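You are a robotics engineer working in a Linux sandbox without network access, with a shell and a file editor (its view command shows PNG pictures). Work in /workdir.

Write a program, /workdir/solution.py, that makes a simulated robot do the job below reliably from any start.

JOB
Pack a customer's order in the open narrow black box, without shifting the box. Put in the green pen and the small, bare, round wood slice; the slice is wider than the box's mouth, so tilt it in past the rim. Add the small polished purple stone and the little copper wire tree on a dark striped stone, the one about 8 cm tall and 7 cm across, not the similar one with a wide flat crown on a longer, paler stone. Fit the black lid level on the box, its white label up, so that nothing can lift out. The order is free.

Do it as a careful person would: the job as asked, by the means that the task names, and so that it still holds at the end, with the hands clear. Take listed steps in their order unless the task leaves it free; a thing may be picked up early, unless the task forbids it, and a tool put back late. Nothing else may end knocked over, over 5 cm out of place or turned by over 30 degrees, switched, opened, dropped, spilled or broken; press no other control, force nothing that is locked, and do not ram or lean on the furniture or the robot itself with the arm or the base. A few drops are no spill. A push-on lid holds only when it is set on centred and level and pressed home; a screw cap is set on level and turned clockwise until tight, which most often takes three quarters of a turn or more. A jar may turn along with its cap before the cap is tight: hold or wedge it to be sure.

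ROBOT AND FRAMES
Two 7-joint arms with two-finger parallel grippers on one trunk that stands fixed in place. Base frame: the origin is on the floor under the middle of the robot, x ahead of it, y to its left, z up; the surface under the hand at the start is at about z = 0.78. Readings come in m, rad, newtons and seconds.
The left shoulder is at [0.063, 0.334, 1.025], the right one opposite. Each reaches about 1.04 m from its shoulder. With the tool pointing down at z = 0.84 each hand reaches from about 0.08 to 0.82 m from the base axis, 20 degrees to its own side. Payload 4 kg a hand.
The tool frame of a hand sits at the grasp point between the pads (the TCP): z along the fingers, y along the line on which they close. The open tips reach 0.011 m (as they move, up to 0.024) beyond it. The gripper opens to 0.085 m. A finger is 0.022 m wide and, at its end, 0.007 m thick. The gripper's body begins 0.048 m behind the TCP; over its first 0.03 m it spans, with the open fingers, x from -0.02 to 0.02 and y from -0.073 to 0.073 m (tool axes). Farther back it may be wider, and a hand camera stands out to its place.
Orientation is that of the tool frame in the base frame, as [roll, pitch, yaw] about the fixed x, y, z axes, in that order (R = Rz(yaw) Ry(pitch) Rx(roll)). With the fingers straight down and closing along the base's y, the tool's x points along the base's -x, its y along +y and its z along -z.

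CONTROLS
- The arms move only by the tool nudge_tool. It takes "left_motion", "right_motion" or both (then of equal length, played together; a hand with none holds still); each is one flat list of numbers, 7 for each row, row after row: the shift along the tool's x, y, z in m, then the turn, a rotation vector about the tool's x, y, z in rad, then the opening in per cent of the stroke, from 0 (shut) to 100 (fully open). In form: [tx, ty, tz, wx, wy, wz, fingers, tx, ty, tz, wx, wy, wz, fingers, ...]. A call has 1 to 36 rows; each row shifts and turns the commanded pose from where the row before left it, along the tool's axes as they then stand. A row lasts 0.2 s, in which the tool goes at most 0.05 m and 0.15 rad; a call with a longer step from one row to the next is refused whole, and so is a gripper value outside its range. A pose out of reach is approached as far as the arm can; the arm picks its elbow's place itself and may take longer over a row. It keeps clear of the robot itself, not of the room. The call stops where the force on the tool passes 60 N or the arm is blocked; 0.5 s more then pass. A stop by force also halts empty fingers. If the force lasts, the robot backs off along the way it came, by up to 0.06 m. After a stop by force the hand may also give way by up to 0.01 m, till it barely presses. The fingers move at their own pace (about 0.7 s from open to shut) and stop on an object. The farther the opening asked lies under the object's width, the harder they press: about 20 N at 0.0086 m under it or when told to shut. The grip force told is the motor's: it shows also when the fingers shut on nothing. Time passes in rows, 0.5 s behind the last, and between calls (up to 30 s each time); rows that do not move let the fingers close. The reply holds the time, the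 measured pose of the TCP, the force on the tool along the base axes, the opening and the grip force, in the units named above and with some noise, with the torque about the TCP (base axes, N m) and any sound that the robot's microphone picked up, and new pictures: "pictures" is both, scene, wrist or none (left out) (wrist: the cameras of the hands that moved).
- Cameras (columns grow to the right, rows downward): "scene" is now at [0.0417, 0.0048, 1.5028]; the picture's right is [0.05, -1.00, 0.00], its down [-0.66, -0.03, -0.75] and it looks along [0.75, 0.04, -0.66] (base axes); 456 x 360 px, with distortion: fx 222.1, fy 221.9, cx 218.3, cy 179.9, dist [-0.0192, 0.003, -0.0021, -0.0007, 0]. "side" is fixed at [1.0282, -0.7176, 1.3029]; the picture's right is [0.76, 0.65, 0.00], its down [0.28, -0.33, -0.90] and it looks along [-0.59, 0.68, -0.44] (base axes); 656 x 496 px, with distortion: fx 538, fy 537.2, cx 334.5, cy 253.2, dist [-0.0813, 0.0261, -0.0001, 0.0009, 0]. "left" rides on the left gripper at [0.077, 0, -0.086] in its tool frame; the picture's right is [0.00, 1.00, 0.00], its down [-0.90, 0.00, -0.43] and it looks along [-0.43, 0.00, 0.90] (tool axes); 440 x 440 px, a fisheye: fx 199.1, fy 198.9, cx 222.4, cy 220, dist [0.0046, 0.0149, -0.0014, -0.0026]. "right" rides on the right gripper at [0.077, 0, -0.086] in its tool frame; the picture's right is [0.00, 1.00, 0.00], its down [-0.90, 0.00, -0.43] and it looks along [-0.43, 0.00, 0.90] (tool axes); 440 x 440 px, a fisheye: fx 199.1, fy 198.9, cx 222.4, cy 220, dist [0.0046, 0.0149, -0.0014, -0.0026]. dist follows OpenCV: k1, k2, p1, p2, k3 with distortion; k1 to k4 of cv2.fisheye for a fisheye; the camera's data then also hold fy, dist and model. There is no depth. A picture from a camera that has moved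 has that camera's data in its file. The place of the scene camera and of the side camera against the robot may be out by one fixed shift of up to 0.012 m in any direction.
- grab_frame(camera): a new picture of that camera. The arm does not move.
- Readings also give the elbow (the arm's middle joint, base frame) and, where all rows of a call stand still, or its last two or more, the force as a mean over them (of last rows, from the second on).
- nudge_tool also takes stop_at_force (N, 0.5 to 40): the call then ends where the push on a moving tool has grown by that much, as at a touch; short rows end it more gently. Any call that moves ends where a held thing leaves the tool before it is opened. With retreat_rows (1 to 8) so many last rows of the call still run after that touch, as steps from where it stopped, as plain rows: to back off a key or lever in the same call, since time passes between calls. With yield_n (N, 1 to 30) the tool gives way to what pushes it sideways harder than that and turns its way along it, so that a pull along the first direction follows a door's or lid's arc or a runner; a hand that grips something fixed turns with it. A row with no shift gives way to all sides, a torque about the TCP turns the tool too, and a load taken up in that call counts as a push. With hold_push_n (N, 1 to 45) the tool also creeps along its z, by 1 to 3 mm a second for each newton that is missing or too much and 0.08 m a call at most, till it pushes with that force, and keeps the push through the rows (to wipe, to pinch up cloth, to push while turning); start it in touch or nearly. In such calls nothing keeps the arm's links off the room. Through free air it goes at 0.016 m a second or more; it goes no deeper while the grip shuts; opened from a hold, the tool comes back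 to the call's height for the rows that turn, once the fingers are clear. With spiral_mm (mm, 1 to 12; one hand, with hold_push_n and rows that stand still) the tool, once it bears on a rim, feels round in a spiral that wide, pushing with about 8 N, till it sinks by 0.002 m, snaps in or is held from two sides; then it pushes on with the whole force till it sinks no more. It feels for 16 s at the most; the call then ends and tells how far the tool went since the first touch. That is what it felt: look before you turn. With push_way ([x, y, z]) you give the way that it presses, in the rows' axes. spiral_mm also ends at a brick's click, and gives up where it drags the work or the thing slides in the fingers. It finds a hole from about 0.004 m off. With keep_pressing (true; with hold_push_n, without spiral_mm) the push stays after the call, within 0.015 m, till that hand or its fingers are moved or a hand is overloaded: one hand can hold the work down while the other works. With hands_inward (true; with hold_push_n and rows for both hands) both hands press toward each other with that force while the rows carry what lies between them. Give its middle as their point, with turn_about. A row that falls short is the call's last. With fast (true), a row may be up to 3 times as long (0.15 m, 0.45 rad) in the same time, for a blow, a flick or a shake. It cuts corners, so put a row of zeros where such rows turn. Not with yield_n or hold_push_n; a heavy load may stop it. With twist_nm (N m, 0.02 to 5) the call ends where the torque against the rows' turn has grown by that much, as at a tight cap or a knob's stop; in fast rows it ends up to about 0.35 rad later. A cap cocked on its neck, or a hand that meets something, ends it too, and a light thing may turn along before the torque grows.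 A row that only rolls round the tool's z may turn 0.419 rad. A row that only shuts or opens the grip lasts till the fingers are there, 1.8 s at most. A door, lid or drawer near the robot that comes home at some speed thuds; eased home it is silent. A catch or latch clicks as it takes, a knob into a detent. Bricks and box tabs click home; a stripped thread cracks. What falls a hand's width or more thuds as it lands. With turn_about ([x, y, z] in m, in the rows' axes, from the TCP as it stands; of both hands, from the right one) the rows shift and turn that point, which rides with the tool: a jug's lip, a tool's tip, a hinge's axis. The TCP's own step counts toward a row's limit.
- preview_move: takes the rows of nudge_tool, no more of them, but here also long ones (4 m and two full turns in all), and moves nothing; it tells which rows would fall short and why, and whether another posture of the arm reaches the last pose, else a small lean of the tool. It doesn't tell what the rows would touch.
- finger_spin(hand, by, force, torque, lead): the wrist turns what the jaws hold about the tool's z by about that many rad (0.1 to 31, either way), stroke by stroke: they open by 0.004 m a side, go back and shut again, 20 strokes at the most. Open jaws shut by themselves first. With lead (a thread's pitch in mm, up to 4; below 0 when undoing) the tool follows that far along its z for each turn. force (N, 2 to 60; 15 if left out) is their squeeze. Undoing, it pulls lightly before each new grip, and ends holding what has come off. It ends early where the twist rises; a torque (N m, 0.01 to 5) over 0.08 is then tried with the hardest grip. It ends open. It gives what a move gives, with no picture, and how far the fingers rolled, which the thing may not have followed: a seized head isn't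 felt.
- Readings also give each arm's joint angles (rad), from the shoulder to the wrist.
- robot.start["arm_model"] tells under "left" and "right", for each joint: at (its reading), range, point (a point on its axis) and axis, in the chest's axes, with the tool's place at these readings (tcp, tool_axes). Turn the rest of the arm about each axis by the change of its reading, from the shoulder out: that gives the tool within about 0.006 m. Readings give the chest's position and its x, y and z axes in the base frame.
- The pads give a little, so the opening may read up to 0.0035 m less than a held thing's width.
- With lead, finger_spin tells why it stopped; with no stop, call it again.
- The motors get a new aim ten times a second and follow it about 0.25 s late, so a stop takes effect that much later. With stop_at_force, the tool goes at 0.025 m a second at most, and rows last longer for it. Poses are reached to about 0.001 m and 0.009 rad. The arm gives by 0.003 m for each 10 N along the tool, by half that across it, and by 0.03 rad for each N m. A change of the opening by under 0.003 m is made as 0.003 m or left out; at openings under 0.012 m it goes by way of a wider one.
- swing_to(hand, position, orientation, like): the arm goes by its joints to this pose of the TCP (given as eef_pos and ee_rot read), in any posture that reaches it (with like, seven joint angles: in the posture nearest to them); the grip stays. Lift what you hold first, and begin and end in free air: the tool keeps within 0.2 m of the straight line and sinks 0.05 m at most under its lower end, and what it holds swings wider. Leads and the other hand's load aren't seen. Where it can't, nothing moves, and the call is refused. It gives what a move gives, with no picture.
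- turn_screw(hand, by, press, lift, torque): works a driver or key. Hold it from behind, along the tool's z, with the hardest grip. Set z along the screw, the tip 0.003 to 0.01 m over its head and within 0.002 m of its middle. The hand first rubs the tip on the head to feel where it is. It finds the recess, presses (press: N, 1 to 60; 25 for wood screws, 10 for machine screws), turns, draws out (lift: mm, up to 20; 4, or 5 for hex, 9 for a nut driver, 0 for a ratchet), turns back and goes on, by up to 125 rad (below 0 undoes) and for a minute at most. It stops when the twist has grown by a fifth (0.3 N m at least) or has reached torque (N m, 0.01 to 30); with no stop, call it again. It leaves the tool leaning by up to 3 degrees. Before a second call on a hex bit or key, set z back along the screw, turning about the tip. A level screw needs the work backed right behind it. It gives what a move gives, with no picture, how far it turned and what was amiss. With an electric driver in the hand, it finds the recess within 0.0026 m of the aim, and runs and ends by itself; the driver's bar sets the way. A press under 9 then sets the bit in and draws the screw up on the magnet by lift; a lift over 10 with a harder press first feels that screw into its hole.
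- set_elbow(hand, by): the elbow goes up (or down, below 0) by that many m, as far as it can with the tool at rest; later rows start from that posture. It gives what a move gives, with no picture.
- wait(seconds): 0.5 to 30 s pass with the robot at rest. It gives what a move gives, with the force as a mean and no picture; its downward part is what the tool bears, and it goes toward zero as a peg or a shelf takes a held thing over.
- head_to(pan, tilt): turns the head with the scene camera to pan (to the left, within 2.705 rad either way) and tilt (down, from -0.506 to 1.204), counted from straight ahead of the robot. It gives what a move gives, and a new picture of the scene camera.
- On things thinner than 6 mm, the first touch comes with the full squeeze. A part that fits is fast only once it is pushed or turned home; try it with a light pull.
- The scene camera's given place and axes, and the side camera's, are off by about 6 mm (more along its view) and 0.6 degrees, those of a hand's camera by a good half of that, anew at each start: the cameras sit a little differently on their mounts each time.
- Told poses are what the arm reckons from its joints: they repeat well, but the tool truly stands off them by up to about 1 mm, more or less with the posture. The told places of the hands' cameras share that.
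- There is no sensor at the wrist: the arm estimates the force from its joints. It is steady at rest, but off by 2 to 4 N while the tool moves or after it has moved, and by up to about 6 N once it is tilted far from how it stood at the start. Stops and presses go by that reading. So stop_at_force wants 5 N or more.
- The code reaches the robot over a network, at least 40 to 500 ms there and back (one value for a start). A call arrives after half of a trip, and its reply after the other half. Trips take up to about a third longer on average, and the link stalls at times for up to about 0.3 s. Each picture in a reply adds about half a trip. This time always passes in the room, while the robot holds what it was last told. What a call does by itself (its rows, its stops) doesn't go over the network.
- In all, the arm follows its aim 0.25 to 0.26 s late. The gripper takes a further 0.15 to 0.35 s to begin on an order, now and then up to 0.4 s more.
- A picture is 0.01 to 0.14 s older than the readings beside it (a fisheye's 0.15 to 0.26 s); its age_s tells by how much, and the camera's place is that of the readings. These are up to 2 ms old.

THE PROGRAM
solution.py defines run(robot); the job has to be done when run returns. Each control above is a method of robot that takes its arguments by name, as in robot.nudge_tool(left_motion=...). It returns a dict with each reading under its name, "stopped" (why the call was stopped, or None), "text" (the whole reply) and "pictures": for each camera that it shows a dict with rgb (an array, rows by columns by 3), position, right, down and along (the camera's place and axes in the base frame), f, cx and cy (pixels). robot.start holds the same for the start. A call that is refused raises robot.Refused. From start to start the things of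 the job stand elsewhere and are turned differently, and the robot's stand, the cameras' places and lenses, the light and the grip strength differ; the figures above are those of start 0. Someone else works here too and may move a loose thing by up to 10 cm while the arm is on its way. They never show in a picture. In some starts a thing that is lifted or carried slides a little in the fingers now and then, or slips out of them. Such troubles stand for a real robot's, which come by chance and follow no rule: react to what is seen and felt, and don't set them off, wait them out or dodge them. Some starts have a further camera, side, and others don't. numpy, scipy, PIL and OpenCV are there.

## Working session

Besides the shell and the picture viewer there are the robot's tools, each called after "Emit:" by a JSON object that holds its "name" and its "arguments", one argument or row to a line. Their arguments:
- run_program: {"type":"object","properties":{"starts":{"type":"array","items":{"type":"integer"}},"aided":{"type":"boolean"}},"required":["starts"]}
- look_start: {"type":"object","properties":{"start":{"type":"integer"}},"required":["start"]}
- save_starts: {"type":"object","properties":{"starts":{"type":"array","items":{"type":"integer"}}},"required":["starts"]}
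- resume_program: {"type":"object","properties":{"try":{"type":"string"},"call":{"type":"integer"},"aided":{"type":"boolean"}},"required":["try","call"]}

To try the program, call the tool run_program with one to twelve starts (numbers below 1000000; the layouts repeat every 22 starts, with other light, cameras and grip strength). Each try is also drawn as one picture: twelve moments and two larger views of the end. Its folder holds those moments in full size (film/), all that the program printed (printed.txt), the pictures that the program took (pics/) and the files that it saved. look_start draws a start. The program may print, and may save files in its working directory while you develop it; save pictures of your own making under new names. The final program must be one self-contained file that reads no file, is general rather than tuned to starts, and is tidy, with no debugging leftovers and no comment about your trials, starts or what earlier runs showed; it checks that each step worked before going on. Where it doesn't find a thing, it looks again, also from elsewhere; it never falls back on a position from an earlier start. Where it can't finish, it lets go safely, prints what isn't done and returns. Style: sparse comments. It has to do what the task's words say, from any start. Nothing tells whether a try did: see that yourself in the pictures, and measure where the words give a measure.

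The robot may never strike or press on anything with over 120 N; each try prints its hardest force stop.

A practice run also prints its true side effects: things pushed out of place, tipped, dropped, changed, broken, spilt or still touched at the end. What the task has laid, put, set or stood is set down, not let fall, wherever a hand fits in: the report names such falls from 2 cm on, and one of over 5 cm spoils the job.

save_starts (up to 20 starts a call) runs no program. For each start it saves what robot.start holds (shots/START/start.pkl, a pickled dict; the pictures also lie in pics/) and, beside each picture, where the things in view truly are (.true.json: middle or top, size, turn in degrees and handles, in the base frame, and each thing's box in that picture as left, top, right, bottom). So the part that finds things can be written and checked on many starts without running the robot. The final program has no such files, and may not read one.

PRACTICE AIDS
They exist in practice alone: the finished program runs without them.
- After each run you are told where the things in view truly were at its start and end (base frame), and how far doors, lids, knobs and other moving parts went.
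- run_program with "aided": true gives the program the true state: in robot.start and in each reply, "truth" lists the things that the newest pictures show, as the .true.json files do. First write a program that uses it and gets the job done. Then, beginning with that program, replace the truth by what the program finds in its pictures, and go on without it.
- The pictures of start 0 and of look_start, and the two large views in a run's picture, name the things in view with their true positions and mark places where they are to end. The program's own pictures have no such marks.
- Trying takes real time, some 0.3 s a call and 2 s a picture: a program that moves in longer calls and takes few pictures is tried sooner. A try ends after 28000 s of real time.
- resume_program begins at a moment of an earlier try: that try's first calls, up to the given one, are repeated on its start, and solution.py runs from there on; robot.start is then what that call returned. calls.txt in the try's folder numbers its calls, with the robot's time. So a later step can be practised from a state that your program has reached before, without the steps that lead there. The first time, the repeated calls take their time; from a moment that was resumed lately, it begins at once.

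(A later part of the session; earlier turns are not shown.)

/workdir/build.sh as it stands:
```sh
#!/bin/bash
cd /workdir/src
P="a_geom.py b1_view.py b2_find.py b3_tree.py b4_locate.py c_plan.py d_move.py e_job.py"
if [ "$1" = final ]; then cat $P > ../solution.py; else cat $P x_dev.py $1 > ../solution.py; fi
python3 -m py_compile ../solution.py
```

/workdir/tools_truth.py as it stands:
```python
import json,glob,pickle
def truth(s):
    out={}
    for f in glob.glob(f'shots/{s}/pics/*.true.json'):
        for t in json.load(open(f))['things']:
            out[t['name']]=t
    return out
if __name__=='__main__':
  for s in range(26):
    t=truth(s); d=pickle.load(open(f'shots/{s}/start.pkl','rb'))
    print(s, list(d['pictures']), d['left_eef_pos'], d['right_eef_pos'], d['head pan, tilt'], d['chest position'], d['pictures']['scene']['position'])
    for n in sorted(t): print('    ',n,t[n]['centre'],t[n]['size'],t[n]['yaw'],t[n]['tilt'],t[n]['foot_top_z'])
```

```bash
cd /workdir && cat src/b4_locate.py src/c_plan.py
```

```text
# ---------------------------------------------------------------- locating

ENOUGH = {"box": 0.55, "lid": 0.62, "pen": 0.5, "stone": 0.45, "slice": 0.55, "tree": 0.6, "fallen tree": 0.52}
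# Fits count a turn as the shift that it gives at this radius.
LEVER = 0.035


def fit(name, views, place, slack):
    slack = np.array(slack)
    return fit_tree(views, place, slack) if name == "tree" else fit_outline(LOOKS[name], views, place, slack)


def refit(name, views, pose):
    """The pose near the given one that suits the views best, and by how much it passes as that thing."""
    middle = middle_of(name, pose)

    def place(move, view=None):
        x, y, yaw, z, roll, pitch = np.append(move[:len(slack)], np.zeros(3))[:6]
        return shift(*middle + (x, y, z)) @ turn(roll / LEVER, pitch / LEVER, yaw / LEVER) @ shift(*-middle) @ pose

    slack = (0.01, 0.01, 1e-5 if name == "slice" else 0.01) + (() if upright(pose) else (0.0005, 0.002, 0.002))
    near = showing(views, middle, 6)
    if not near:
        return pose, -1.0
    move, quality = fit(name, near, place, slack)
    if name == "pen":
        grip, shown = zip(*(view.sample(black, apply(place(move), [(x, 0.001, 0.006) for x in (0.028, 0.045)])) for view in near))
        quality *= 0.5 + 0.5 * (np.sum(np.multiply(grip, shown)) + 0.5) / (np.sum(shown) + 0.7)
    return place(move), quality - ENOUGH[name if upright(pose) else "fallen tree"]


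def locate(name, views, area):
    """The thing's pose within the area, or None. A tree may also stand behind it, among the stock."""
    def best(guesses):
        return max((refit(name, views, guess) for guess in guesses), key=lambda f: f[1], default=(None, -1.0))

    if name == "tree":
        pose, margin = best(tree_candidates(views, np.add(area, (0, 0.11, 0, 0)), [np.eye(4)], 10))
        if margin < 0.08:
            fallen, lead = best(tree_candidates(views, area, FALLEN, 4))
            pose, margin = (fallen, lead) if lead > max(margin, 0) + 0.05 * (margin > 0) else (pose, margin)
    else:
        pose, margin = best(candidates(name, views, area))
    return pose if margin > 0 else None


class Load:
    """A thing in the fingers; held is its pose in the tool frame."""

    def __init__(self, name, held):
        self.name, self.held, self.bias = name, held, np.eye(4)

    def measure(self, view):
        """Its pose as the view shows it, or None. It can only have slid or swung between the pads."""
        pads = shift(z=tip_reach(view.gap) - 0.006)

        def slid(move):
            return pads @ shift(*move[:3]) @ turn(0, move[3] / LEVER, move[4] / LEVER) @ inverse(pads) @ start

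        slack = (0.002, 0.0005, 0.001, 0.0003 if self.name == "slice" else 0.002, 0.0005)
        fits = []
        for z, swing in product((0, 0.005, -0.005), (0, -0.004, 0.004, -0.008, 0.008)):
            start = self.held @ inverse(self.bias)
            start = slid((0, 0, z, swing, 0))
            move, quality = fit(self.name, [view], lambda move, view: view.tool @ slid(move), slack)
            fits.append((quality - 5 * (abs(z) + abs(swing)), slid(move)))
            if quality > ENOUGH[self.name] + 0.15:
                break
        quality, seen = max(fits, key=lambda f: f[0])
        return seen if quality > 0.85 * ENOUGH[self.name] else None

    def learn(self, view):
        """Notes how far off the measurement is while the thing still lies where it was found."""
        seen = self.measure(view)
        if seen is not None:
            self.bias = inverse(seen) @ self.held

    def follow(self, view):
        """Brings held up to date. Returns whether the thing was recognised."""
        seen = self.held if self.name == "stone" else self.measure(view)
        if seen is not None:
            self.held = seen @ self.bias
        return seen is not None


def dim_wood(view):
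    return ramp(ratio(view, 1, 2), 0.06, 0.14) * ramp(ratio(view, 0, 1), 0.32, 0.22) * (1 - view.map(green))


def in_box(name, view, box):
    """Whether the thing's tint shows through the mouth of the box."""
    tint = {"tree": copper, "slice": dim_wood}.get(name) or LOOKS[name].tint
    mouth = plane(np.arange(-0.075, 0.075, 0.001), np.arange(-0.028, 0.028, 0.001), RIM)
    values, shown = view.sample(tint, apply(box, mouth))
    return blur(values * shown, 100 * min(SIZE[name][:2])).max() > 0.4


def labelled(views, lid):
    """Whether the lid shows a bright patch on its top."""
    top = apply(lid, plane(np.arange(-0.078, 0.078, 0.002), np.arange(-0.03, 0.03, 0.002), SIZE["lid"][2]))
    shades = [np.exp(values[shown]) for values, shown in (view.sample(shade, top) for view in views) if shown.sum() > 500]
    return any(np.percentile(values, 98) > 1.6 * np.median(values) for values in shades)


def smooth_table(view):
    brightness = np.log(view.rgb.sum(2) + 60)
    roughness = blur(np.sqrt(abs(brightness - blur(brightness, 1.5))), 1.0) ** 2
    return ramp(roughness, 0.03, 0.018) * blur(view.map(bare_table), 1.0)


def stock_map(views, back, things):
    """Distance to the stock along the back of the bench, below 0 inside it. Free is what bare table shows through."""
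    pitch = 0.005
    xs, ys = np.arange(back - 0.025, back + 0.15, pitch), np.arange(-0.7, 0.8, pitch)
    taken = np.zeros((len(xs), len(ys)), bool)
    for z in (0.03, 0.05, 0.07):
        votes = sum(np.multiply(*view.sample(smooth_table, plane(xs, ys, TABLE + z))) for view in views)
        taken |= blur(np.minimum(votes, 1.5), 0.8) < 0.65
    for name, pose in things.items():
        taken &= distances(name, pose, plane(xs, ys, TABLE + 0.005).reshape(-1, 3)).reshape(taken.shape) > 0.006
    taken[-1] = True
    distance = pitch * (distance_transform_edt(~taken) - distance_transform_edt(taken))

    def lookup(points):
        cells = (points[:, :2] - (xs[0], ys[0])).T / pitch
        return map_coordinates(distance, cells, order=1, mode="nearest") + 3 * np.maximum(xs[0] - points[:, 0], 0)

    return lookup


# ---------------------------------------------------------------- planning

# pose: the tool in the thing's frame; opening: the gap on the way in; width: the gap that holds it.
Grip = namedtuple("Grip", "pose opening width cost")
# target: where the thing is to be let go, in the box's frame or (for a stop-over) on the table.
Plan = namedtuple("Plan", "cost hand grip target")
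NO_PLAN = Plan(np.inf, None, None, None)

PEN_SLOPE = np.radians(26)
TREE_TURN = np.radians(10)
RIGHTING_LEAN = np.radians(55)
TREE_CROWN = np.array([0.003, 0.001, 0.0])


def grip_at(point, yaw, width, opening, tips, pitch=0.0, roll=0.0, cost=0.0):
    """Fingers that close along the y of a frame turned by yaw, their lowest corner at height tips."""
    attitude = turn(z=yaw) @ turn(x=roll) @ turn(y=pitch) @ DOWN
    end = tip_reach(width)
    corners = apply(attitude, [(x, y, 0.006) for x in (-0.011, 0.011) for y in (-width / 2, width / 2)])
    pose = shift(point[0], point[1], tips - corners[:, 2].min()) @ attitude @ shift(z=0.006 - end)
    # The camera sees the load only from the upper side of a leaning hand.
    return [Grip(T, opening, width, cost) for T in (pose, pose @ HALF_TURN) if T[2, 0] > -0.3]


def packing_grips(name):
    grips = []
    if name == "pen":
        for yaw, reach, opening in product((0, np.pi), (0.048, 0.035), (0.035, 0.024)):
            cost = (0.048 - reach) * 60 + (0.035 - opening) * 40
            grips += grip_at((reach * np.cos(yaw), 0), yaw, 0.010, opening, 0.0005, PEN_SLOPE, cost=cost)
    elif name == "stone":
        for yaw, pitch in product(np.radians([0, -20, 20, 90]), np.radians([0, -15, 15, -30, 30])):
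            cost = abs(pitch) + 0.6 * abs(yaw)
            grips += grip_at((0, 0), yaw, 0.022 + 0.006 * abs(np.sin(yaw)), 0.045, 0.001, pitch, cost=cost)
    elif name == "slice":
        for yaw, slope in product(np.radians(np.arange(0, 360, 15)), (55, 50, 45)):
            grips += grip_at((0, 0), yaw, 0.068, STROKE, 0.002, np.radians(slope), cost=0.1 * (55 - slope))
    elif name == "tree":
        for pitch in np.radians([0, -8, 8]):
            grips += grip_at(TREE_CROWN, TREE_TURN - np.pi / 2, 0.065, STROKE, 0.046, pitch, cost=5 * abs(pitch))
    else:
        for reach, pitch in product((0, -0.02, 0.02), np.radians([0, -12, 12, -24, 24])):
            grips += grip_at((reach, 0), 0, 0.075, STROKE, 0.008, pitch, cost=3 * abs(pitch) + 40 * abs(reach))
    return grips


def shifting_grips(name):
    grips = []
    pitches = np.radians([0, -15, 15, -30, 30])
    if name == "pen":
        for reach, pitch, roll in product((0, -0.025, 0.025), pitches, np.radians([0, -12, 12])):
            grips += grip_at((reach, 0), 0, 0.010, 0.03, 0.0005, pitch, roll, abs(pitch) + 3 * abs(roll) + 20 * abs(reach))
    elif name == "slice":
        for yaw, pitch in product(np.radians(np.arange(0, 180, 15)), pitches):
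            grips += grip_at((0, 0), yaw, 0.068, STROKE, 0.002, pitch, cost=abs(pitch))
    elif name == "tree":
        for pitch, roll in product(pitches, np.radians([0, 12, 22, 28])):
            grips += grip_at((-0.007, -0.006), TREE_TURN, 0.045, 0.07, 0.038, pitch, roll, abs(pitch) + abs(roll) + 0.3)
        for pitch in pitches:
            grips += grip_at(TREE_CROWN, TREE_TURN - np.pi / 2, 0.065, STROKE, 0.046, pitch, cost=abs(pitch))
    else:
        grips = packing_grips(name)
    return grips


def righting_grip(pose, slant):
    """A grip from above on the stone of a fallen tree, at that angle to the trunk, and how the tree is then set down."""
    yaw = np.arctan2(pose[2, 1], pose[2, 0]) + np.pi
    stone = apply(turn(z=-yaw), base_surface()[0])
    low, high = stone.min(0), stone.max(0)
    middle = apply(turn(z=yaw), (low + high) / 2)
    grip = grip_at(middle, yaw, high[1] - low[1], STROKE, 0.0, -slant)[0]
    tilt = turn(z=yaw) @ turn(y=slant - RIGHTING_LEAN) @ turn(z=-yaw)
    lowest = min(apply(tilt, base_surface()[0] - (0, 0, 0.006))[:, 2].min(),
                 apply(tilt @ grip.pose, hand_points(round(grip.width, 3)))[:, 2].min())
    return grip._replace(cost=4 * abs(slant - 1.2)), shift(z=-lowest) @ tilt


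def packing_attitudes(name, grip, end):
    """Ways to hold the tool over the box, in its frame, each with a cost. The slice goes to the given end."""
    along = [turn(z=yaw) @ DOWN for yaw in (np.pi / 2, -np.pi / 2)]
    if name == "pen":
        ways = [turn(z=yaw + skew) @ DOWN for yaw in (0, np.pi) for skew in (-0.15, 0.15)]
        return [(T, 0.0 if (T @ inverse(grip.pose))[0, 3] * end < 0 else 0.5) for T in ways]
    if name == "stone":
        return [(turn(y=-end * lean) @ T, 2 * (0.35 - lean)) for T in along for lean in (0.35, 0.2, 0.0)]
    if name == "slice":
        return [(turn(y=-end * lean) @ T @ turn(y=-0.08), 5 * (0.35 - lean)) for T in along for lean in (0.35, 0.2, 0.0)]
    if name == "tree":
        return [(turn(z=np.pi * (end < 0) - TREE_TURN) @ attitude_of(grip.pose), 0.0)]
    return [(T @ attitude_of(grip.pose), 0.0) for T in (np.eye(4), HALF_TURN)]


def way_in(name, held, width, attitude, end):
    """Tool poses in the box's frame, from above the rim down to where the thing meets the floor."""
    load = apply(attitude @ held, thing_points(name))
    body = apply(attitude, hand_points(round(width + 0.005, 3)))
    middle = (load.min(0) + load.max(0)) / 2
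    top = max(RIM + 0.012 - load[:, 2].min(), RIM + 0.012 - body[:, 2].min())
    if name == "lid":
        return [shift(-middle[0], -middle[1], z) @ attitude for z in (top, top - 0.037)]
    if name == "pen":
        low_end = load[load[:, 2].argmin(), 0]
        x = np.sign(low_end) * (INNER[0] - 0.009) - low_end
        return [shift(x, 0, z) @ attitude for z in (top, RIM - 0.017)]
    bottom = FLOOR - min(load[:, 2].min(), body[:, 2].min())
    wanted = (-end if name == "tree" else end) * (0.045 if name != "tree" else 0.04) - middle[0]
    if name == "tree":
        bottom += 0.004
        load, middle[1] = load * (0.9, 1, 1), apply(attitude @ held, (0, 0, 0))[1]
    points = np.vstack([load, body])
    poses = []
    for z in np.linspace(top, bottom, 9):
        inside = points[points[:, 2] + min(z, top - 0.03) < RIM + 0.001, 0]
        low, high = -INNER[0] + 0.004 - inside.min(), INNER[0] - 0.004 - inside.max()
        x = np.clip(wanted, low, high) if low < high else (low + high) / 2
        poses.append(shift(x, -middle[1], z) @ attitude)
    return poses


def lid_way(corner, push):
    """Lid poses in the box's frame: one corner dips past the rim, and the lid is drawn in and levelled from there."""
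    pivot = np.array([*corner, 0]) * (0.082, 0.0345, 0)
    seat = LID_TOP - SIZE["lid"][2]
    steps = [(0.004, 0.004, 0.012, 1, 1), (0.004, 0.004, -0.005, 1, 1), (-push, 0.004, -0.005, 1, 1),
             (-push, 0.004, -0.005, 0, 1), (-push / 2, -push, -0.005, 0, 1), (-push / 2, -push, -0.005, 0, 0),
             (0, 0, -0.010, 0, 0), (0, 0, seat - 0.006, 0, 0)]
    return [shift(*pivot + (corner[0] * x, corner[1] * y, RIM + z)) @ turn(x=-0.145 * corner[1] * roll)
            @ turn(y=0.06 * corner[0] * pitch) @ shift(*-pivot) for x, y, z, pitch, roll in steps]


def bulk(name=None, held=None):
    """Points on the hand, open or shut, and on its load."""
    load = [apply(held, thing_points(name))] if name else []
    return np.vstack([hand_points(STROKE), hand_points(0.0)] + load)


class Bench:
    """What is known of the things on the bench, and the moves that it allows."""

    def __init__(self, front, back, right):
        self.front, self.back, self.right = front, back, right
        self.things = {}
        self.stock = None

    def area(self, x=0.0, y=0.0, reach=np.inf):
        """The part of the open bench within reach of a place."""
        return (max(self.front - 0.01, x - reach), min(self.back + 0.03, x + reach),
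                max(self.right - 0.01, y - reach), min(0.62, y + reach))

    def stock_top(self, points):
        return TABLE + np.clip(0.115 + 1.2 * (points[:, 0] - self.back - 0.015), 0.115, 0.26)

    def raised(self, T, name=None, held=None):
        """The same pose, lifted clear: an empty hand over everything, a load just over what is near it."""
        points = apply(T, bulk(name, held))
        heights = self.stock_top(points) + 0.01
        if name:
            heights -= 2 * np.maximum(self.back - 0.04 - points[:, 0], 0)
            for other, pose in self.things.items():
                if other != name:
                    footprint = apply(pose, thing_points(other))
                    apart = cKDTree(footprint[:, :2]).query(points[:, :2])[0]
                    heights = np.maximum(heights, footprint[:, 2].max() + 0.012 - 2 * np.maximum(apart - 0.03, 0))
        return shift(z=max((np.maximum(heights, TABLE + 0.03) - points[:, 2]).max(), 0)) @ T

    def room(self, points, ignore):
        return min((distances(name, pose, points).min() for name, pose in self.things.items() if name != ignore), default=1.0)

    def crowding(self, points, ignore):
        """The cost of coming close to other things. The stock is only roughly known, so it is no hard limit."""
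        room = self.room(points, ignore)
        gaps = np.maximum(self.stock(points), points[:, 2] - self.stock_top(points))
        if room < 0.002 or points[:, 2].min() < TABLE - 0.0005:
            return np.inf
        return 3 * max(1 - room / 0.018, 0) ** 2 + 2 * max(1 - gaps.min() / 0.015, 0) ** 2

    def grip_cost(self, hand, name, pose, grip):
        T = pose @ grip.pose
        cost = grip.cost + strain(hand, T)
        if cost < np.inf:
            cost += strain(hand, self.raised(T))
        if cost < np.inf:
            cost += self.crowding(apply(T, np.vstack([hand_points(grip.opening), hand_points(round(grip.width, 3))])), name)
        return cost

    def packing_cost(self, hand, name, grip, attitude, end):
        box = self.things["box"]
        way = way_in(name, inverse(grip.pose), grip.width, attitude, end)
        cost = strain(hand, box @ way[0]) + strain(hand, box @ way[-1])
        if cost < np.inf:
            cost += self.crowding(apply(box @ way[-1], hand_points(round(grip.width, 3))), "box")
        return cost

    def packing_plan(self, name, end, pose=None):
        pose = self.things[name] if pose is None else pose
        best = NO_PLAN
        for hand in SHOULDER if upright(pose) else ():
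            picks = [(self.grip_cost(hand, name, pose, grip), grip) for grip in packing_grips(name)]
            for pick, grip in sorted(picks, key=lambda p: p[0]):
                if pick >= best.cost:
                    break
                for attitude, extra in packing_attitudes(name, grip, end):
                    cost = pick + extra + self.packing_cost(hand, name, grip, attitude, end)
                    if cost < best.cost:
                        best = Plan(cost, hand, grip, attitude)
        return best

    def better_end(self):
        """The end of the box for stone and slice that suits the arms best; the tree takes the other."""
        def cost(end):
            return sum(min(self.packing_plan(name, end).cost, 7) for name in ("slice", "tree") if name in self.things)

        return min((1, -1), key=cost)

    def free_spots(self, name):
        """Poses on the open bench for a stop-over; first those that are roomy, near, and far from the table's edges."""
        spots = []
        yaws = (0.0,) if name == "slice" else np.radians(np.arange(0, 360 if name == "tree" else 180, 45))
        for x, y, yaw in product(np.arange(self.front + 0.06, self.back - 0.06, 0.03), np.arange(-0.32, 0.5, 0.04), yaws):
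            pose = on_table(x, y, yaw)
            points = apply(pose, thing_points(name))
            room = min(self.room(points, name), self.back - points[:, 0].max())
            edge = (points[:, :2] - (self.front, self.right)).min()
            if min(room, edge) > 0.025:
                way = np.linalg.norm((pose - self.things[name])[:2, 3])
                spots.append((0.5 * way + 0.5 * abs(y - 0.05) - 6 * min(room, 0.06) - 3 * min(edge, 0.11), pose))
        return [pose for _, pose in sorted(spots, key=lambda s: s[0])]

    def stop_over(self, name, end, grips, rest):
        """The best move to a free spot, counting the cost of packing the thing from there."""
        picks = [(self.grip_cost(hand, name, self.things[name], grip), hand, grip) for hand in SHOULDER for grip in grips]
        picks = sorted((p for p in picks if p[0] < np.inf), key=lambda p: p[0])[:8]
        best, tried = NO_PLAN, 0
        for spot in self.free_spots(name)[:400] if picks else ():
            cost, hand, grip = min(((c + self.grip_cost(h, name, spot @ rest, g) - g.cost, h, g) for c, h, g in picks),
                                   key=lambda p: p[0])
            tried += cost < np.inf
            if cost < best.cost:
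                cost += self.packing_plan(name, end, spot).cost + 0.01 * tried
                best = min(best, Plan(cost, hand, grip, spot @ rest), key=lambda plan: plan.cost)
            if tried >= 40:
                break
        return best

    def shifting_plan(self, name, end):
        """A move that makes the thing easier to pack: to another spot and, for a fallen tree, onto its foot."""
        if upright(self.things[name]):
            return self.stop_over(name, end, shifting_grips(name), np.eye(4))
        ways = [righting_grip(self.things[name], slant) for slant in np.radians([70, 80, 90])]
        return min((self.stop_over(name, end, [grip], rest) for grip, rest in ways), key=lambda plan: plan.cost)
```

```bash
cd /workdir && cat src/d_move.py src/e_job.py
```

```text
# ---------------------------------------------------------------- moving

PLAIN = [-0.86, 0.38, 0.0, 1.54, 0.0, 1.22, 0.0]


class Trouble(Exception):
    """A step did not work out; the caller looks again and tries anew."""


class Arms:
    def __init__(self, robot):
        self.robot = robot
        self.state = robot.start
        self.opening = {hand: STROKE for hand in SHOULDER}

    def pose(self, hand):
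        T = shift(*self.state[hand + "_eef_pos"])
        T[:3, :3] = Rotation.from_euler("xyz", self.state[hand + "_ee_rot"]).as_matrix()
        return T

    def gap(self, hand):
        return self.state[hand + "_finger_gap"]

    def path(self, hand, goals, step, spin):
        """Evenly spaced poses through the goals, turning the way that the wrist's end stops allow."""
        poses = [self.pose(hand)]
        roll = np.pi + OUTWARD[hand] * self.state[hand + "_joint angles"][6]
        for goal in goals:
            a, b = poses[-1][:3, 3], goal[:3, 3]
            (lean_a, yaw_a), (lean_b, yaw_b) = lean_and_yaw(poses[-1]), lean_and_yaw(goal)
            swing = wrap(yaw_b - yaw_a)

            def at(t):
                return tool_pose(a + (b - a) * t, lean_a + (lean_b - lean_a) * t, yaw_a + swing * t)

            rolls = [posture(hand, at(t))[3] for t in np.linspace(0, 1, 12)]
            reached = roll + np.unwrap(rolls)[-1] - rolls[0]
            if abs(swing) > 0.25 or np.linalg.norm(b - a) > 0.16:
                laps = np.round((reached - rolls[-1]) / (2 * np.pi))
                swing, reached = swing + 2 * np.pi * laps, reached - 2 * np.pi * laps
            roll = reached
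            count = max(np.linalg.norm(b - a) / step, (abs(swing) + np.linalg.norm(lean_b - lean_a)) / spin, 1)
            poses += [at(t) for t in np.linspace(0, 1, int(np.ceil(count)) + 1)[1:]]
        return poses

    def rows(self, hand, poses):
        steps = [inverse(a) @ b for a, b in zip(poses, poses[1:])]
        fingers = float(np.clip(100 * self.opening[hand] / STROKE, 0, 100))
        return [[*S[:3, 3], *Rotation.from_matrix(S[:3, :3]).as_rotvec(), fingers] for S in steps]

    def play(self, paths, **options):
        """Runs the paths of one or both hands together. Returns why the robot stopped early, or None."""
        count = max(len(poses) for poses in paths.values())
        rows = {hand: self.rows(hand, poses + poses[-1:] * (count - len(poses))) for hand, poses in paths.items()}
        for first in range(0, count - 1, 36):
            motions = {hand + "_motion": [float(v) for row in r[first:first + 36] for v in row] for hand, r in rows.items()}
            self.state = self.robot.nudge_tool(**motions, **options)
            if self.state["stopped"]:
                break
        return self.state["stopped"]

    def miss(self, hand, goal):
        error = inverse(goal) @ self.pose(hand)
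        return np.linalg.norm(error[:3, 3]) + 0.1 * angle_of(error)

    def go(self, goals, step=0.04):
        """Moves one or both hands through free air, each through its list of goals, and lets them settle."""
        for _ in range(2):
            paths = {hand: self.path(hand, poses, step, 0.13) + poses[-1:] * 3 for hand, poses in goals.items()}
            if self.play(paths):
                raise Trouble(self.state["stopped"])
            for hand in goals:
                self.raise_elbow(hand)
            goals = {hand: poses[-1:] for hand, poses in goals.items() if self.miss(hand, poses[-1]) > 0.006}
            if not goals:
                return
        raise Trouble("a pose was out of reach")

    def raise_elbow(self, hand):
        """Brings back an elbow that has drifted sideways, as the plans count on it being up."""
        way = unit(apply(self.pose(hand), (0, 0, -WRIST)) - SHOULDER[hand])
        side = unit(np.array([-way[1], way[0], 0.0]))
        elbow = np.array(self.state[hand + "_elbow"]) - SHOULDER[hand]
        if abs(elbow @ side) > 0.5 * elbow @ np.cross(way, side):
            self.state = self.robot.set_elbow(hand=hand, by=0.3)

    def unwind(self, hand, goal):
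        """Swings the arm to the goal in its plain posture, if the shoulder or the wrist has flipped over."""
        joints = self.state[hand + "_joint angles"]
        if min(joints[1], joints[5]) < 0 or self.miss(hand, goal) > 0.03:
            orientation = Rotation.from_matrix(goal[:3, :3]).as_euler("xyz").tolist()
            self.state = self.robot.swing_to(hand=hand, position=goal[:3, 3].tolist(), orientation=orientation, like=PLAIN)

    def feel(self, hand, goals, force=7.0):
        """Moves slowly through the goals until something is touched. Returns whether it was."""
        return bool(self.play({hand: self.path(hand, goals, 0.005, 0.04) + goals[-1:] * 2}, stop_at_force=force))

    def fingers(self, hand, opening):
        self.opening[hand] = min(max(opening, 0.0), STROKE)
        self.play({hand: [self.pose(hand)] * 3})

    def grasp(self, hand, width, force):
        """Closes on a thing of about that width with at least that force. Returns whether such a thing is held."""
        for opening in (width - 0.004, width - 0.009) if width > 0.012 else (0.0,):
            self.fingers(hand, opening)
            if self.holding(hand) and self.state[hand + "_gripper_force"] > force:
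                break
        return self.holding(hand) and self.gap(hand) < width + 0.009

    def holding(self, hand):
        return self.state[hand + "_gripper_force"] > 2 and self.gap(hand) > max(self.opening[hand] + 0.001, 0.005)


# ---------------------------------------------------------------- the job

ORDER = ("pen", "stone", "slice", "tree", "lid")
# Where the left hand stops to look over the bench: x, y, z, yaw and forward lean. The right hand keeps beside it.
STATIONS = [(0.50, 0.47, 1.06, 1.2, 0.0), (0.57, 0.44, 0.98, 1.9, 0.25), (0.46, 0.38, 0.96, 2.6, 0.0),
            (0.58, 0.32, 1.06, 3.3, 0.3), (0.50, 0.27, 0.96, 4.3, 0.0), (0.56, 0.20, 0.97, 4.5, 0.35),
            (0.47, 0.15, 1.04, 3.6, 0.0), (0.57, 0.10, 0.98, 2.6, 0.35), (0.54, 0.04, 0.96, 1.4, 0.35)]


class Moved(Trouble):
    """A thing was found again a little way off; the rest of the bench is still known."""


def parked(hand):
    return tool_pose((0.36, 0.68 * OUTWARD[hand], 1.0), np.zeros(3), np.pi + 0.86 * OUTWARD[hand])


class Job:
    def __init__(self, robot):
        self.robot, self.arms = robot, Arms(robot)
        self.mounts = {hand: np.zeros(6) for hand in SHOULDER}
        self.bench = None
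        self.hand, self.load = None, None
        self.end = 1
        self.surveys = 0
        self.upset, self.stale = False, True
        self.released, self.done = set(), set()

    # ---- looking

    def look(self, hand=None):
        hand = hand or self.hand
        picture = self.robot.grab_frame(camera=hand)["pictures"][hand]
        return View(hand, picture, self.arms.pose(hand), self.arms.gap(hand), self.mounts[hand])

    def survey(self):
        """Looks over the whole bench with both hands, each time from other places, and finds what is still to be packed."""
        offset = np.array([-0.02 * (self.surveys % 3), 0.03 * (self.surveys % 2), 0.0])
        self.surveys += 1
        if self.hand:
            self.park()
        views = []
        for *place, yaw, lean in STATIONS:
            self.arms.go({hand: [tool_pose(offset + place - (0, 0.46 * (hand == "right"), 0), (0, -lean, 0), yaw * OUTWARD[hand])]
                          for hand in SHOULDER})
            views += [self.look(hand) for hand in SHOULDER]
        self.park()
        if self.bench is None:
            calibrate(views, self.mounts)
            self.bench = Bench(*bench_edges(views))
        bench = self.bench
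        found = {name: locate(name, views, bench.area()) for name in SIZE if name not in self.done}
        bench.things = {name: pose for name, pose in found.items() if pose is not None}
        bench.stock = stock_map(views, bench.back, bench.things)
        self.stale = False

    def relocate(self, name, views):
        """Brings a thing's pose up to date from fresh views. Returns whether they show it."""
        known = self.bench.things[name]
        pose, margin = refit(name, views, known)
        if margin < 0.1:
            pose = locate(name, views, self.bench.area(*known[:2, 3], 0.16))
        if pose is not None:
            self.bench.things[name] = pose
        return pose is not None

    def confirm(self, name, view):
        known = self.bench.things[name]
        if not self.relocate(name, [view]):
            raise Trouble(f"the {name} is not where it was")
        change = inverse(known) @ self.bench.things[name]
        if np.linalg.norm(change[:3, 3]) > 0.008 or angle_of(change) > (0.6 if name == "stone" else 0.3):
            raise Moved(f"the {name} has moved")

    def check_load(self):
        """Measures how the load sits in the fingers now."""
        view = self.look()
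        if not self.arms.holding(self.hand):
            raise Trouble(f"the {self.load.name} left the fingers")
        if not self.load.follow(view):
            raise Trouble(f"the {self.load.name} has slid in the fingers")
        return view

    def go_over_box(self, hand):
        """Takes the empty hand's camera over the middle of the box."""
        self.use(hand)
        poses = [self.bench.things["box"] @ turn(z=yaw) @ shift(0.065, 0, RIM + 0.06) @ DOWN for yaw in np.arange(8) * np.pi / 4]
        now = self.arms.pose(hand)
        self.arms.opening[hand] = STROKE
        self.travel(min(poses, key=lambda T: 2 * strain(hand, self.above(T)) + angle_of(inverse(now) @ T)))

    def look_into_box(self, hand):
        self.go_over_box(hand)
        view = self.look()
        if not self.relocate("box", [view]):
            raise Trouble("the box is not where it was")
        return view

    # ---- carrying

    def park(self, hands=tuple(SHOULDER)):
        self.arms.opening.update({hand: STROKE for hand in hands})
        with suppress(Trouble):
            self.arms.go({hand: [parked(hand)] for hand in hands})
        for hand in hands:
            self.arms.unwind(hand, parked(hand))
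        self.hand = None

    def use(self, hand):
        if self.hand not in (None, hand):
            self.park([self.hand])
        self.hand = hand

    def above(self, T):
        return self.bench.raised(T, self.load.name, self.load.held) if self.load else self.bench.raised(T)

    def rise(self):
        self.arms.go({self.hand: [self.above(self.arms.pose(self.hand))]}, step=0.02)

    def travel(self, goal):
        """Goes to the point above the goal at which hand and load clear the bench, clearing it all the way."""
        goal = self.above(goal)
        poses = [self.above(T) for T in self.arms.path(self.hand, [goal], 0.03, 0.12)[1:]]
        self.arms.go({self.hand: poses}, step=0.045)

    def lower(self, goals):
        if self.arms.feel(self.hand, goals):
            raise Trouble("something is in the way")

    def pick(self, name, plan):
        arms, hand, grip, things = self.arms, plan.hand, plan.grip, self.bench.things
        self.use(hand)
        arms.opening[hand] = STROKE
        self.travel(things[name] @ grip.pose)
        view = self.look()
        self.confirm(name, view)
        if name == "lid" and not labelled([view], things[name]):
            raise Trouble("the lid's label is not up")
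        arms.opening[hand] = grip.opening
        self.lower([shift(z=0.045) @ things[name] @ grip.pose])
        self.confirm(name, self.look())
        goal = things[name] @ grip.pose
        self.lower([shift(z=0.03) @ goal, shift(z=0.008) @ goal])
        if name in ("pen", "stone"):
            goal = self.feel_table(goal, grip)
        if arms.feel(hand, [goal]) and arms.miss(hand, goal) > 0.003:
            raise Trouble(f"the fingers did not get round the {name}")
        if not arms.grasp(hand, grip.width, 2 if name == "stone" else 12):
            raise Trouble(f"the fingers missed the {name}")
        self.load = Load(name, inverse(grip.pose))

    def feel_table(self, goal, grip):
        """Corrects the height of a low grip by touching the table with the open fingers."""
        open_tips = apply(goal, hand_points(grip.opening))[:, 2].min()
        touched = self.arms.feel(self.hand, [shift(z=TABLE - open_tips - 0.005) @ goal], force=6.0)
        error = self.arms.pose(self.hand)[2, 3] - goal[2, 3] + open_tips - TABLE
        if error > 0.004:
            raise Trouble("the fingers landed on something")
        return shift(z=error * touched) @ goal

    def let_go(self, opening):
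        self.arms.fingers(self.hand, opening)
        self.load = None

    def set_down(self, spot, opening):
        arms, name, goal = self.arms, self.load.name, spot @ inverse(self.load.held)
        self.rise()
        self.travel(goal)
        arms.feel(self.hand, [shift(z=0.02) @ goal, shift(z=-0.008) @ goal], force=6.0)
        if not arms.holding(self.hand):
            raise Trouble(f"the {name} left the fingers")
        if arms.pose(self.hand)[2, 3] > goal[2, 3] + 0.02:
            raise Trouble(f"the {name} did not reach the table")
        self.bench.things[name] = on_table(*spot[:2, 3], heading(spot))
        self.let_go(opening)
        arms.feel(self.hand, [arms.pose(self.hand) @ shift(z=-0.025)])
        self.rise()

    # ---- packing

    def put_in(self, plan):
        arms, hand, load, things = self.arms, self.hand, self.load, self.bench.things

        def way(aside=0.0):
            slide = attitude_of(load.held @ plan.grip.pose)
            if angle_of(slide) > 0.35:
                raise Trouble(f"the {load.name} has turned in the fingers")
            attitude = plan.target @ inverse(slide) if load.name in ("pen", "tree") else plan.target
            return [things["box"] @ shift(y=aside) @ T for T in way_in(load.name, load.held, plan.grip.width, attitude, self.end)]

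        if load.name in ("pen", "slice"):
            load.learn(self.look())
        self.rise()
        self.travel(way()[0])
        for aside in (0.0, 0.0025, -0.0025):
            self.confirm("box", self.check_load())
            poses = way(aside)
            touched = arms.feel(hand, poses)
            bottom = apply(arms.pose(hand) @ load.held, thing_points(load.name))[:, 2].min() - TABLE - FLOOR
            back = [T for T in poses[::-1] if T[2, 3] > arms.pose(hand)[2, 3] + 0.002]
            if not touched or not arms.holding(hand) or bottom < (0.012 if load.name == "tree" else 0.018):
                break
            arms.feel(hand, back + [self.above(poses[0])], force=25.0)
        else:
            raise Trouble(f"the {load.name} does not go in")
        if arms.holding(hand):
            self.released.add(load.name)
        self.let_go(max(arms.gap(hand), plan.grip.width) + 0.006)
        arms.feel(hand, back + [self.above(poses[0])], force=25.0)
        del things[load.name]
        if not in_box(load.name, self.look_into_box(hand), things["box"]):
            raise Trouble(f"the {load.name} does not show in the box")
        self.done.add(load.name)

    def put_on(self, plan):
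        arms, hand, load, things = self.arms, self.hand, self.load, self.bench.things
        turned = turn(z=np.pi * (abs(heading(plan.target @ inverse(plan.grip.pose))) > 1.5))

        def tool(lid):
            return things["box"] @ lid @ turned @ inverse(load.held)

        for corner, push in (((1, 1), 0.001), ((-1, -1), 0.002), ((1, -1), 0.003)):
            self.rise()
            self.travel(tool(shift(z=RIM)))
            self.check_load()
            arms.feel(hand, [tool(T) for T in lid_way(corner, push)])
            self.check_load()
            if np.linalg.norm((arms.pose(hand) @ load.held - things["box"] @ SEATED)[:3, 3]) < 0.008:
                break
        else:
            raise Trouble("the lid does not go on")
        self.let_go(STROKE)
        del things["lid"]
        self.rise()
        self.press_lid()

    def press_lid(self):
        """Checks that the lid lies on the box, label up, and presses it home at both ends."""
        arms, hand, box = self.arms, self.hand, self.bench.things["box"]
        view = self.look()
        lid, margin = refit("lid", [view], box @ SEATED)
        if margin < 0 or np.linalg.norm((lid - box @ SEATED)[:3, 3]) > 0.012 or not labelled([view], lid):
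            raise Trouble("the lid does not sit on the box")
        arms.fingers(hand, 0.02)
        attitude = tool_pose(np.zeros(3), np.zeros(3), lean_and_yaw(arms.pose(hand))[1])
        for x in (-0.045, 0.045):
            top = shift(*apply(lid, (x, 0, SIZE["lid"][2] + tip_reach(0.02)))) @ attitude
            arms.go({hand: [shift(z=0.025) @ top]})
            touched = arms.feel(hand, [shift(z=-0.008) @ top], force=10.0)
            height = (arms.pose(hand) - top)[2, 3]
            arms.go({hand: [shift(z=0.025) @ top]})
            if not touched or height > 0.004:
                raise Trouble("the lid is not home")
        self.rise()
        self.done.add("lid")

    def advance(self, name):
        """Packs the thing, or first moves it to where it can be gripped for that."""
        if not self.done & {"stone", "slice", "tree"}:
            self.end = self.bench.better_end()
        direct = self.bench.packing_plan(name, self.end)
        detour = NO_PLAN if direct.cost < 4 else self.bench.shifting_plan(name, self.end)
        if detour.cost + 3 < direct.cost:
            self.pick(name, detour)
            self.set_down(detour.target, detour.grip.opening)
        elif direct is NO_PLAN:
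            raise Trouble(f"there is no way to grip the {name}")
        elif name == "lid":
            self.look_into_box(direct.hand)
            self.pick(name, direct)
            self.put_on(direct)
        else:
            self.pick(name, direct)
            self.put_in(direct)

    # ---- the whole

    def recover(self):
        """Leaves the hand empty and clear of the bench."""
        if self.load and self.arms.holding(self.hand):
            name, gap = self.load.name, self.arms.gap(self.hand)
            grip = Grip(inverse(self.load.held), min(gap + 0.02, STROKE), gap, 0)
            spots = self.bench.free_spots(name)[:120] + [self.bench.things[name]]
            self.set_down(min(spots, key=lambda spot: self.bench.grip_cost(self.hand, name, spot, grip)), grip.opening)
        elif self.hand:
            self.let_go(self.arms.gap(self.hand) + 0.012)
            self.rise()
        self.upset = False

    def step(self, name):
        if self.upset:
            self.recover()
        if self.stale:
            self.survey()
        things = self.bench.things
        if "box" not in things:
            raise Trouble("the box is not to be seen")
        if name in things:
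            return self.advance(name)
        hand = "left" if things["box"][1, 3] > 0 else "right"
        if name == "lid":
            self.go_over_box(hand)
            self.press_lid()
        elif in_box(name, self.look_into_box(hand), things["box"]) or name in self.released:
            self.done.add(name)
        else:
            raise Trouble(f"the {name} is not to be seen")

    def run(self):
        for name in ORDER:
            if name == "lid" and len(self.done) < len(ORDER) - 1:
                break
            for _ in range(8):
                try:
                    self.step(name)
                except (Trouble, self.robot.Refused) as trouble:
                    print(f"{name}: {trouble}")
                    self.upset, self.stale = True, self.stale or not isinstance(trouble, Moved)
                if name in self.done:
                    break
        with suppress(Trouble, self.robot.Refused):
            if self.upset:
                self.recover()
            self.park()


def run(robot):
    job = Job(robot)
    job.run()
    missing = [name for name in ORDER if name not in job.done]
    print("Not done: " + ", ".join(missing) if missing else "The order is packed and the lid is on.")
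```

```bash
cd /workdir && cat src/x_dev.py src/x_drop.py lg.sh dev.py; ./build.sh; ls runs | tail -5
```

```text
import pickle, traceback, time
NAMES={'black packing box':'box','black packing box lid':'lid','pen':'pen','tumbled amethyst':'stone','small wood slice':'slice','little copper tree':'tree'}
LOG=open('log.txt','w'); SHOTS=[]; TRUTH={}; CALLS=[0]; JOB=[None]
def log(*a): print('%3d'%CALLS[0],*a,file=LOG,flush=True)
print_=print
def print(*a,**k):
    if k: return print_(*a,**k)
    log('!!',*a)
def true_pose(n):
    t=TRUTH[n]; return t
def r1(v): return np.round(np.array(v)*1000,1).tolist()
TR=open('trace.txt','w')
def trace(n,k,x):
    o=['%3d %s t%.1f'%(CALLS[0],n[:5],x.get('time',0) or 0)]
    if n in('set_elbow','swing_to'): h=k['hand']; o.append('%s pos %s q %s'%(h,x[h+'_eef_pos'],x[h+'_joint angles']))
    if n=='swing_to': log('  SWING',h)
    for h in SHOULDER:
        m=k.get(h+'_motion')
        if m: o.append('%s rows %d f%.1f pos %s gap %.4f grip %.1f F %s q %s'%(h[0],len(m)//7,m[-1]*0.852,x[h+'_eef_pos'],x[h+'_finger_gap'],x[h+'_gripper_force'],x[h+'_wrist_force'],np.round(x[h+'_joint angles'],2).tolist()))
    o+=[l for l in x['text'].splitlines() if l.strip() and not any(l.startswith(w) for w in ('left joints','right joints','left_','right_','time','chest','head','truth'))and n!='grab_frame']
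    print_(' '.join(o)[:700],file=TR,flush=True)
class Spy:
    def __init__(s,r): s.r=r; s.start=r.start; s.Refused=r.Refused; s.take(r.start)
    def take(s,x):
        for t in x.get('truth') or []:
            if t['name'] in NAMES: TRUTH[NAMES[t['name']]]=dict(t,call=CALLS[0])
    def __getattr__(s,n):
        def f(**k):
            x=getattr(s.r,n)(**k); CALLS[0]+=1; s.take(x)
            trace(n,k,x)
            if x.get('stopped'): 'as much as was asked' in x['stopped'] or log('   stop:',x['stopped'][:110])
            if x.get('sound'): log('   sound:',x['sound'])
            return x
        return f
def terr(n,T):
    t=TRUTH.get(n)
    if not t or t['call']<CALLS[0]-1: return ''
    c=apply(inverse(T),t['centre'])-(0,0,SIZE[n][2]/2); per=360 if n in('pen','tree') else 180
    a=(t['yaw']+(90 if n in('box','lid') else 0)-np.degrees(heading(T))+per/2)%per-per/2
    return 'true off %s %.1f° tilt %s/%.0f'%(r1(c),a,t['tilt'],np.degrees(np.arccos(np.clip(T[2,2],-1,1))))
def wrapm(cls,name,after=None,before=None):
    old=getattr(cls,name)
    def new(self,*a,**k):
        if before: before(self,*a,**k)
        x=old(self,*a,**k)
        if after: after(self,x,*a,**k)
        return x
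    setattr(cls,name,new)
def a_look(j,v,*a):
    SHOTS.append(dict(v.picture,cam=v.hand,tool=v.tool,gap=v.gap,call=CALLS[0],by=traceback.extract_stack()[-3].name,load=j.load and j.load.name,held=j.load and j.load.held,things=dict(j.bench.things) if j.bench else {},truth={k:t for k,t in TRUTH.items() if t['call']==CALLS[0]},mount=v.mount))
wrapm(Job,'look',a_look)
def a_survey(j,x,*a):
    log('survey',np.round([j.bench.front,j.bench.back,j.bench.right],3),{n:np.round(T[:2,3],3).tolist() for n,T in j.bench.things.items()})
wrapm(Job,'survey',a_survey)
wrapm(Job,'relocate',lambda j,x,n,v:log('  see',n,x,terr(n,j.bench.things[n])))
wrapm(Job,'pick',before=lambda j,n,p:log('PICK',n,p.hand,'cost %.1f'%p.cost,'via' if p.target[2,3]>0.5 else 'direct','end',j.end,np.round(j.bench.things[n][:2,3],3),'lean %.0f'%np.degrees(np.arccos(-p.grip.pose[2,2])),'w %.0f'%(p.grip.width*1000)))
wrapm(Arms,'grasp',lambda a,x,h,w,f:log('  grasp',x,a.gap(h),a.state[h+'_gripper_force']))
wrapm(Job,'feel_table',lambda j,x,g,gr:log('  table',r1(x[2,3]-g[2,3])))
_fit=fit; LASTQ=[0]
def fit(*a):
    m,q=_fit(*a); LASTQ[0]=q; return m,q
wrapm(Load,'__init__',lambda l,x,n,h:setattr(l,'gripped',h))
def tslide(l,v):
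    t=TRUTH.get(l.name)
    if not t or t['call']<CALLS[0]: return ''
    return 'TRUE slide %s tilt %s/%.0f'%(np.round((apply(inverse(v.tool),t['centre'])-middle_of(l.name,l.gripped))*1000).astype(int).tolist(),t['tilt'],np.degrees(np.arccos(np.clip((v.tool@l.gripped)[2,2],-1,1))))
def a_follow(l,x,v):
    log('  inhand',l.name,x,'q %.2f gap %.4f slid'%(LASTQ[0],v.gap),np.round((middle_of(l.name,l.held)-middle_of(l.name,l.gripped))*1000).astype(int).tolist(),'%.0f°'%np.degrees(angle_of(inverse(l.held)@l.gripped)),tslide(l,v))
wrapm(Load,'follow',a_follow)
_ib=in_box
def in_box(n,v,b):
    x=_ib(n,v,b); log('  in_box',n,x); return x
def content(j):
    B=j.bench.things.get('box')
    if B is None: return ''
    return ' | '.join('%s %s t%s z%s'%(n,np.round(apply(inverse(B),t['centre'])[:2]*1000).astype(int).tolist(),t['tilt'],t['foot_top_z']) for n,t in TRUTH.items() if t['call']==CALLS[0] and np.linalg.norm(apply(inverse(B),t['centre'])[:2])<0.08)
def b_let(j,o):
    if j.load: log('  release',j.load.name,'bottom',r1(apply(j.arms.pose(j.hand)@j.load.held,thing_points(j.load.name))[:,2].min()-TABLE),'gap',j.arms.gap(j.hand))
wrapm(Job,'let_go',before=b_let)
wrapm(Job,'put_in',lambda j,x,p:log('  in',sorted(j.done),content(j)))
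wrapm(Job,'put_on',lambda j,x,p:log('  on q %.2f'%LASTQ[0],sorted(j.done),content(j)))
_run=run
def run(robot):
    try: _run(Spy(robot))
    except Exception: log(traceback.format_exc()); print_('CRASH')
    finally: pickle.dump(SHOTS,open('log.pkl','wb'))

_go=Arms.go
def go(a,goals,**k):
    try: _go(a,goals,**k)
    except Trouble as t:
        if 'reach' in str(t):
            for h,g in goals.items(): log('   REACH',h,'goal',np.round(g[-1][:3,3],3),'z',np.round(g[-1][:3,2],2),'x',np.round(g[-1][:3,0],2),'posture',np.round(posture(h,g[-1]),2),'miss %.3f'%a.miss(h,g[-1]),np.round(a.state[h+'_joint angles'],2))
        raise
Arms.go=go

wrapm(Job,'press_lid',lambda j,x:log('  pressed'))

def fit6(V,centre,tilt,yaw):
    out=[]
    for az in range(0,360,6):
        T=turn(y=-np.radians(tilt))@turn(z=-np.radians(az))@shift(z=-0.0395)
        for dy in (0,-10,10):
            U=shift(*centre)@turn(z=np.radians(yaw+dy)-heading(T))@T
            pr=[TreeProbe(v,U,every=2) for v in V]; out.append((np.atleast_1d(tree_scores(pr,[[U]]*len(pr)))[0],U))
    res=[]
    for s,T in sorted(out,key=lambda o:-o[0])[:3]:
        place=lambda m,v=None: T@shift(*m[:3])@shift(z=.02)@turn(*m[3:]/LEVER)@shift(z=-.02)
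        m,q=fit_tree(V,place,np.full(6,0.004)); res.append((q,place(m)))
    return max(res,key=lambda r:r[0])
SETS=[]
def _run(robot):
    j=Job(robot); j.survey(); rng=np.random.default_rng(int(robot.start['left_eef_pos'][0]*1e4)); b=j.bench; a=j.arms
    for it in range(26):
        try:
            if j.upset: j.recover()
            robot.grab_frame(camera='scene'); t=TRUTH['tree']; c=np.array(t['centre'])
            if c[2]<0.75: break
            b.things['tree']=on_table(*c[:2],np.radians(t['yaw']))
            if t['tilt']>8:
                h='left' if c[1]>0 else 'right'; j.use(h); a.opening[h]=STROKE; V=[]
                for yaw in (1.3,2.3,3.3,4.3,5.0):
                    T=tool_pose((*c[:2],0.9),np.zeros(3),yaw*OUTWARD[h])@shift(x=-0.0)
                    if strain(h,b.raised(T))<9: j.travel(T); V.append(j.look())
                t=TRUTH['tree']; q,T=fit6(V,t['centre'],t['tilt'],t['yaw']); up=T[2,:3]
                log('REST true tilt',t['tilt'],'zc',t['centre'][2],'fit q %.2f tilt %.0f az %.0f zc %.1f'%(q,np.degrees(np.arccos(up[2])),np.degrees(np.arctan2(up[1],up[0])),(middle_of('tree',T)[2]-TABLE)*1000),np.round(c[:2],2))
                SETS.append((T,t,[s['call'] for s in SHOTS[-len(V):]])); pickle.dump(SETS,open('sets.pkl','wb'))
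                b.things['tree']=T; ENOUGH['tree']=0.45
                p=b.shifting_plan('tree',1); log('plan',p.cost,p.hand and upright(p.target))
                j.pick('tree',p); j.set_down(p.target,p.grip.opening); j.look(); log('AFTER',TRUTH['tree']['tilt'],terr('tree',p.target))
            else:
                p=b.stop_over('tree',shifting_grips('tree'),np.eye(4),lambda s:40*abs(s[0,3]-(b.front+b.back)/2)-20*min(b.room(apply(s,thing_points('tree')),'tree'),0.12)+3)
                j.pick('tree',p); g=shift(z=0.12)@p.target@inverse(j.load.held); a.go({j.hand:[shift(z=0.1)@a.pose(j.hand),g]})
                d=rng.uniform(-1,1,2)*0.03; g2=shift(*d,0)@g@turn(*rng.normal(0,0.12,3)); a.opening[j.hand]=STROKE
                a.play({j.hand:a.path(j.hand,[g2,g2,g2],0.012,0.1)}); j.load=None; robot.wait(seconds=2); robot.grab_frame(camera='scene'); t=TRUTH['tree']
                log('DROP tilt',t['tilt'],'moved',r1(np.array(t['centre'][:2])-p.target[:2,3]))
        except Trouble as e:
            log('!!',e); j.upset=True
#!/bin/bash
# compact log: lg.sh RUN [starts]
for d in runs/$1_start${2:-*}; do echo "== $d"; grep -vE '  see [a-z]+ True|  table |grasp True|  first q|in_box [a-z]+ True|  in \[' $d/log.txt | sed -E "s/survey \[[^]]*\]/survey/; s/; the commanded.*//; s/true off//" | cut -c1-${W:-150}; done
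import pickle,glob,time,os,sys
from mont import mont
for f in ['a_geom','b1_view','b2_find','b3_tree','b4_locate','c_plan']:
    if os.path.exists(f'src/{f}.py'): exec(compile(open(f'src/{f}.py').read(),f'src/{f}.py','exec'))
from tools_truth import truth
NAMES={'black packing box':'box','black packing box lid':'lid','pen':'pen','tumbled amethyst':'stone','small wood slice':'slice','little copper tree':'tree'}
SURVEYS={int(p.split('start')[1][:-8]):p for p in glob.glob('runs/01[34]_start*/log.pkl')}
def true_poses(s):
    return {NAMES[n]:on_table(*t['centre'][:2],np.radians(t['yaw']+(90 if 'box' in n else 0))) for n,t in truth(s%22).items() if n in NAMES}
def survey(s,cal=True):
    S=pickle.load(open(SURVEYS[s],'rb')); m={h:np.zeros(6) for h in SHOULDER}
    if cal and os.path.exists(f'cal/{s}.npy'):
        c=np.load(f'cal/{s}.npy'); m['left'][:]=c[0]; m['right'][:]=c[1]
    return [View(d['cam'],d,d['tool'],d['gap'],m[d['cam']]) for d in S],m
def err(T,U,period=2*np.pi):
    d=(inverse(U)@T); a=(heading(d)+period/2)%period-period/2
    return np.round([d[0,3]*1000,d[1,3]*1000,np.degrees(a)],1)
def shots(run):
    S=pickle.load(open(f'runs/{run}/log.pkl','rb'))
    for d in S: d['view']=View(d['cam'],d,d['tool'],d['gap'],d['mount'])
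    return S
def show(ds,n=4,out='v/a.png',scale=1,draw=True):
    ims=[]
    for d in ds:
        im=cv2.resize(d['rgb'],None,fx=scale,fy=scale,interpolation=cv2.INTER_CUBIC); v=d['view']
        if draw and d['load'] in LOOKS:
            for p in v.project(apply(v.tool@d['held'],LOOKS[d['load']].corners)): cv2.circle(im,tuple(((p+.5)*scale).astype(int)),1,(255,0,255),-1)
        cv2.putText(im,'%d %s'%(d['call'],d['by']),(4,14),0,0.45,(255,255,0),1); ims.append(im)
    mont(ims,n,out)
def crops(ds,point,r=0.07,size=220,n=8,out='v/a.png',extra=None):
    ims=[]
    for d in ds:
        v=d['view']; p=point(d) if callable(point) else np.array(point); c=v.project(p); s=r*v.focal[0]/np.linalg.norm(p-v.pose[:3,3]); k=size/2/s
        im=cv2.warpAffine(d['rgb'],np.array([[k,0,size/2-k*c[0]],[0,k,size/2-k*c[1]]]),(size,size),flags=cv2.INTER_CUBIC)
        for q,col in (extra(d) if extra else []):
            for x in v.project(q): cv2.circle(im,tuple(((x-c)*k+size/2).astype(int)),1,col,-1)
        cv2.putText(im,'%d'%d['call'],(4,14),0,0.45,(255,255,0),1); ims.append(im)
    mont(ims,n,out); return ims
018_start4
018_start6
019_start2
019_start4
019_start9
```

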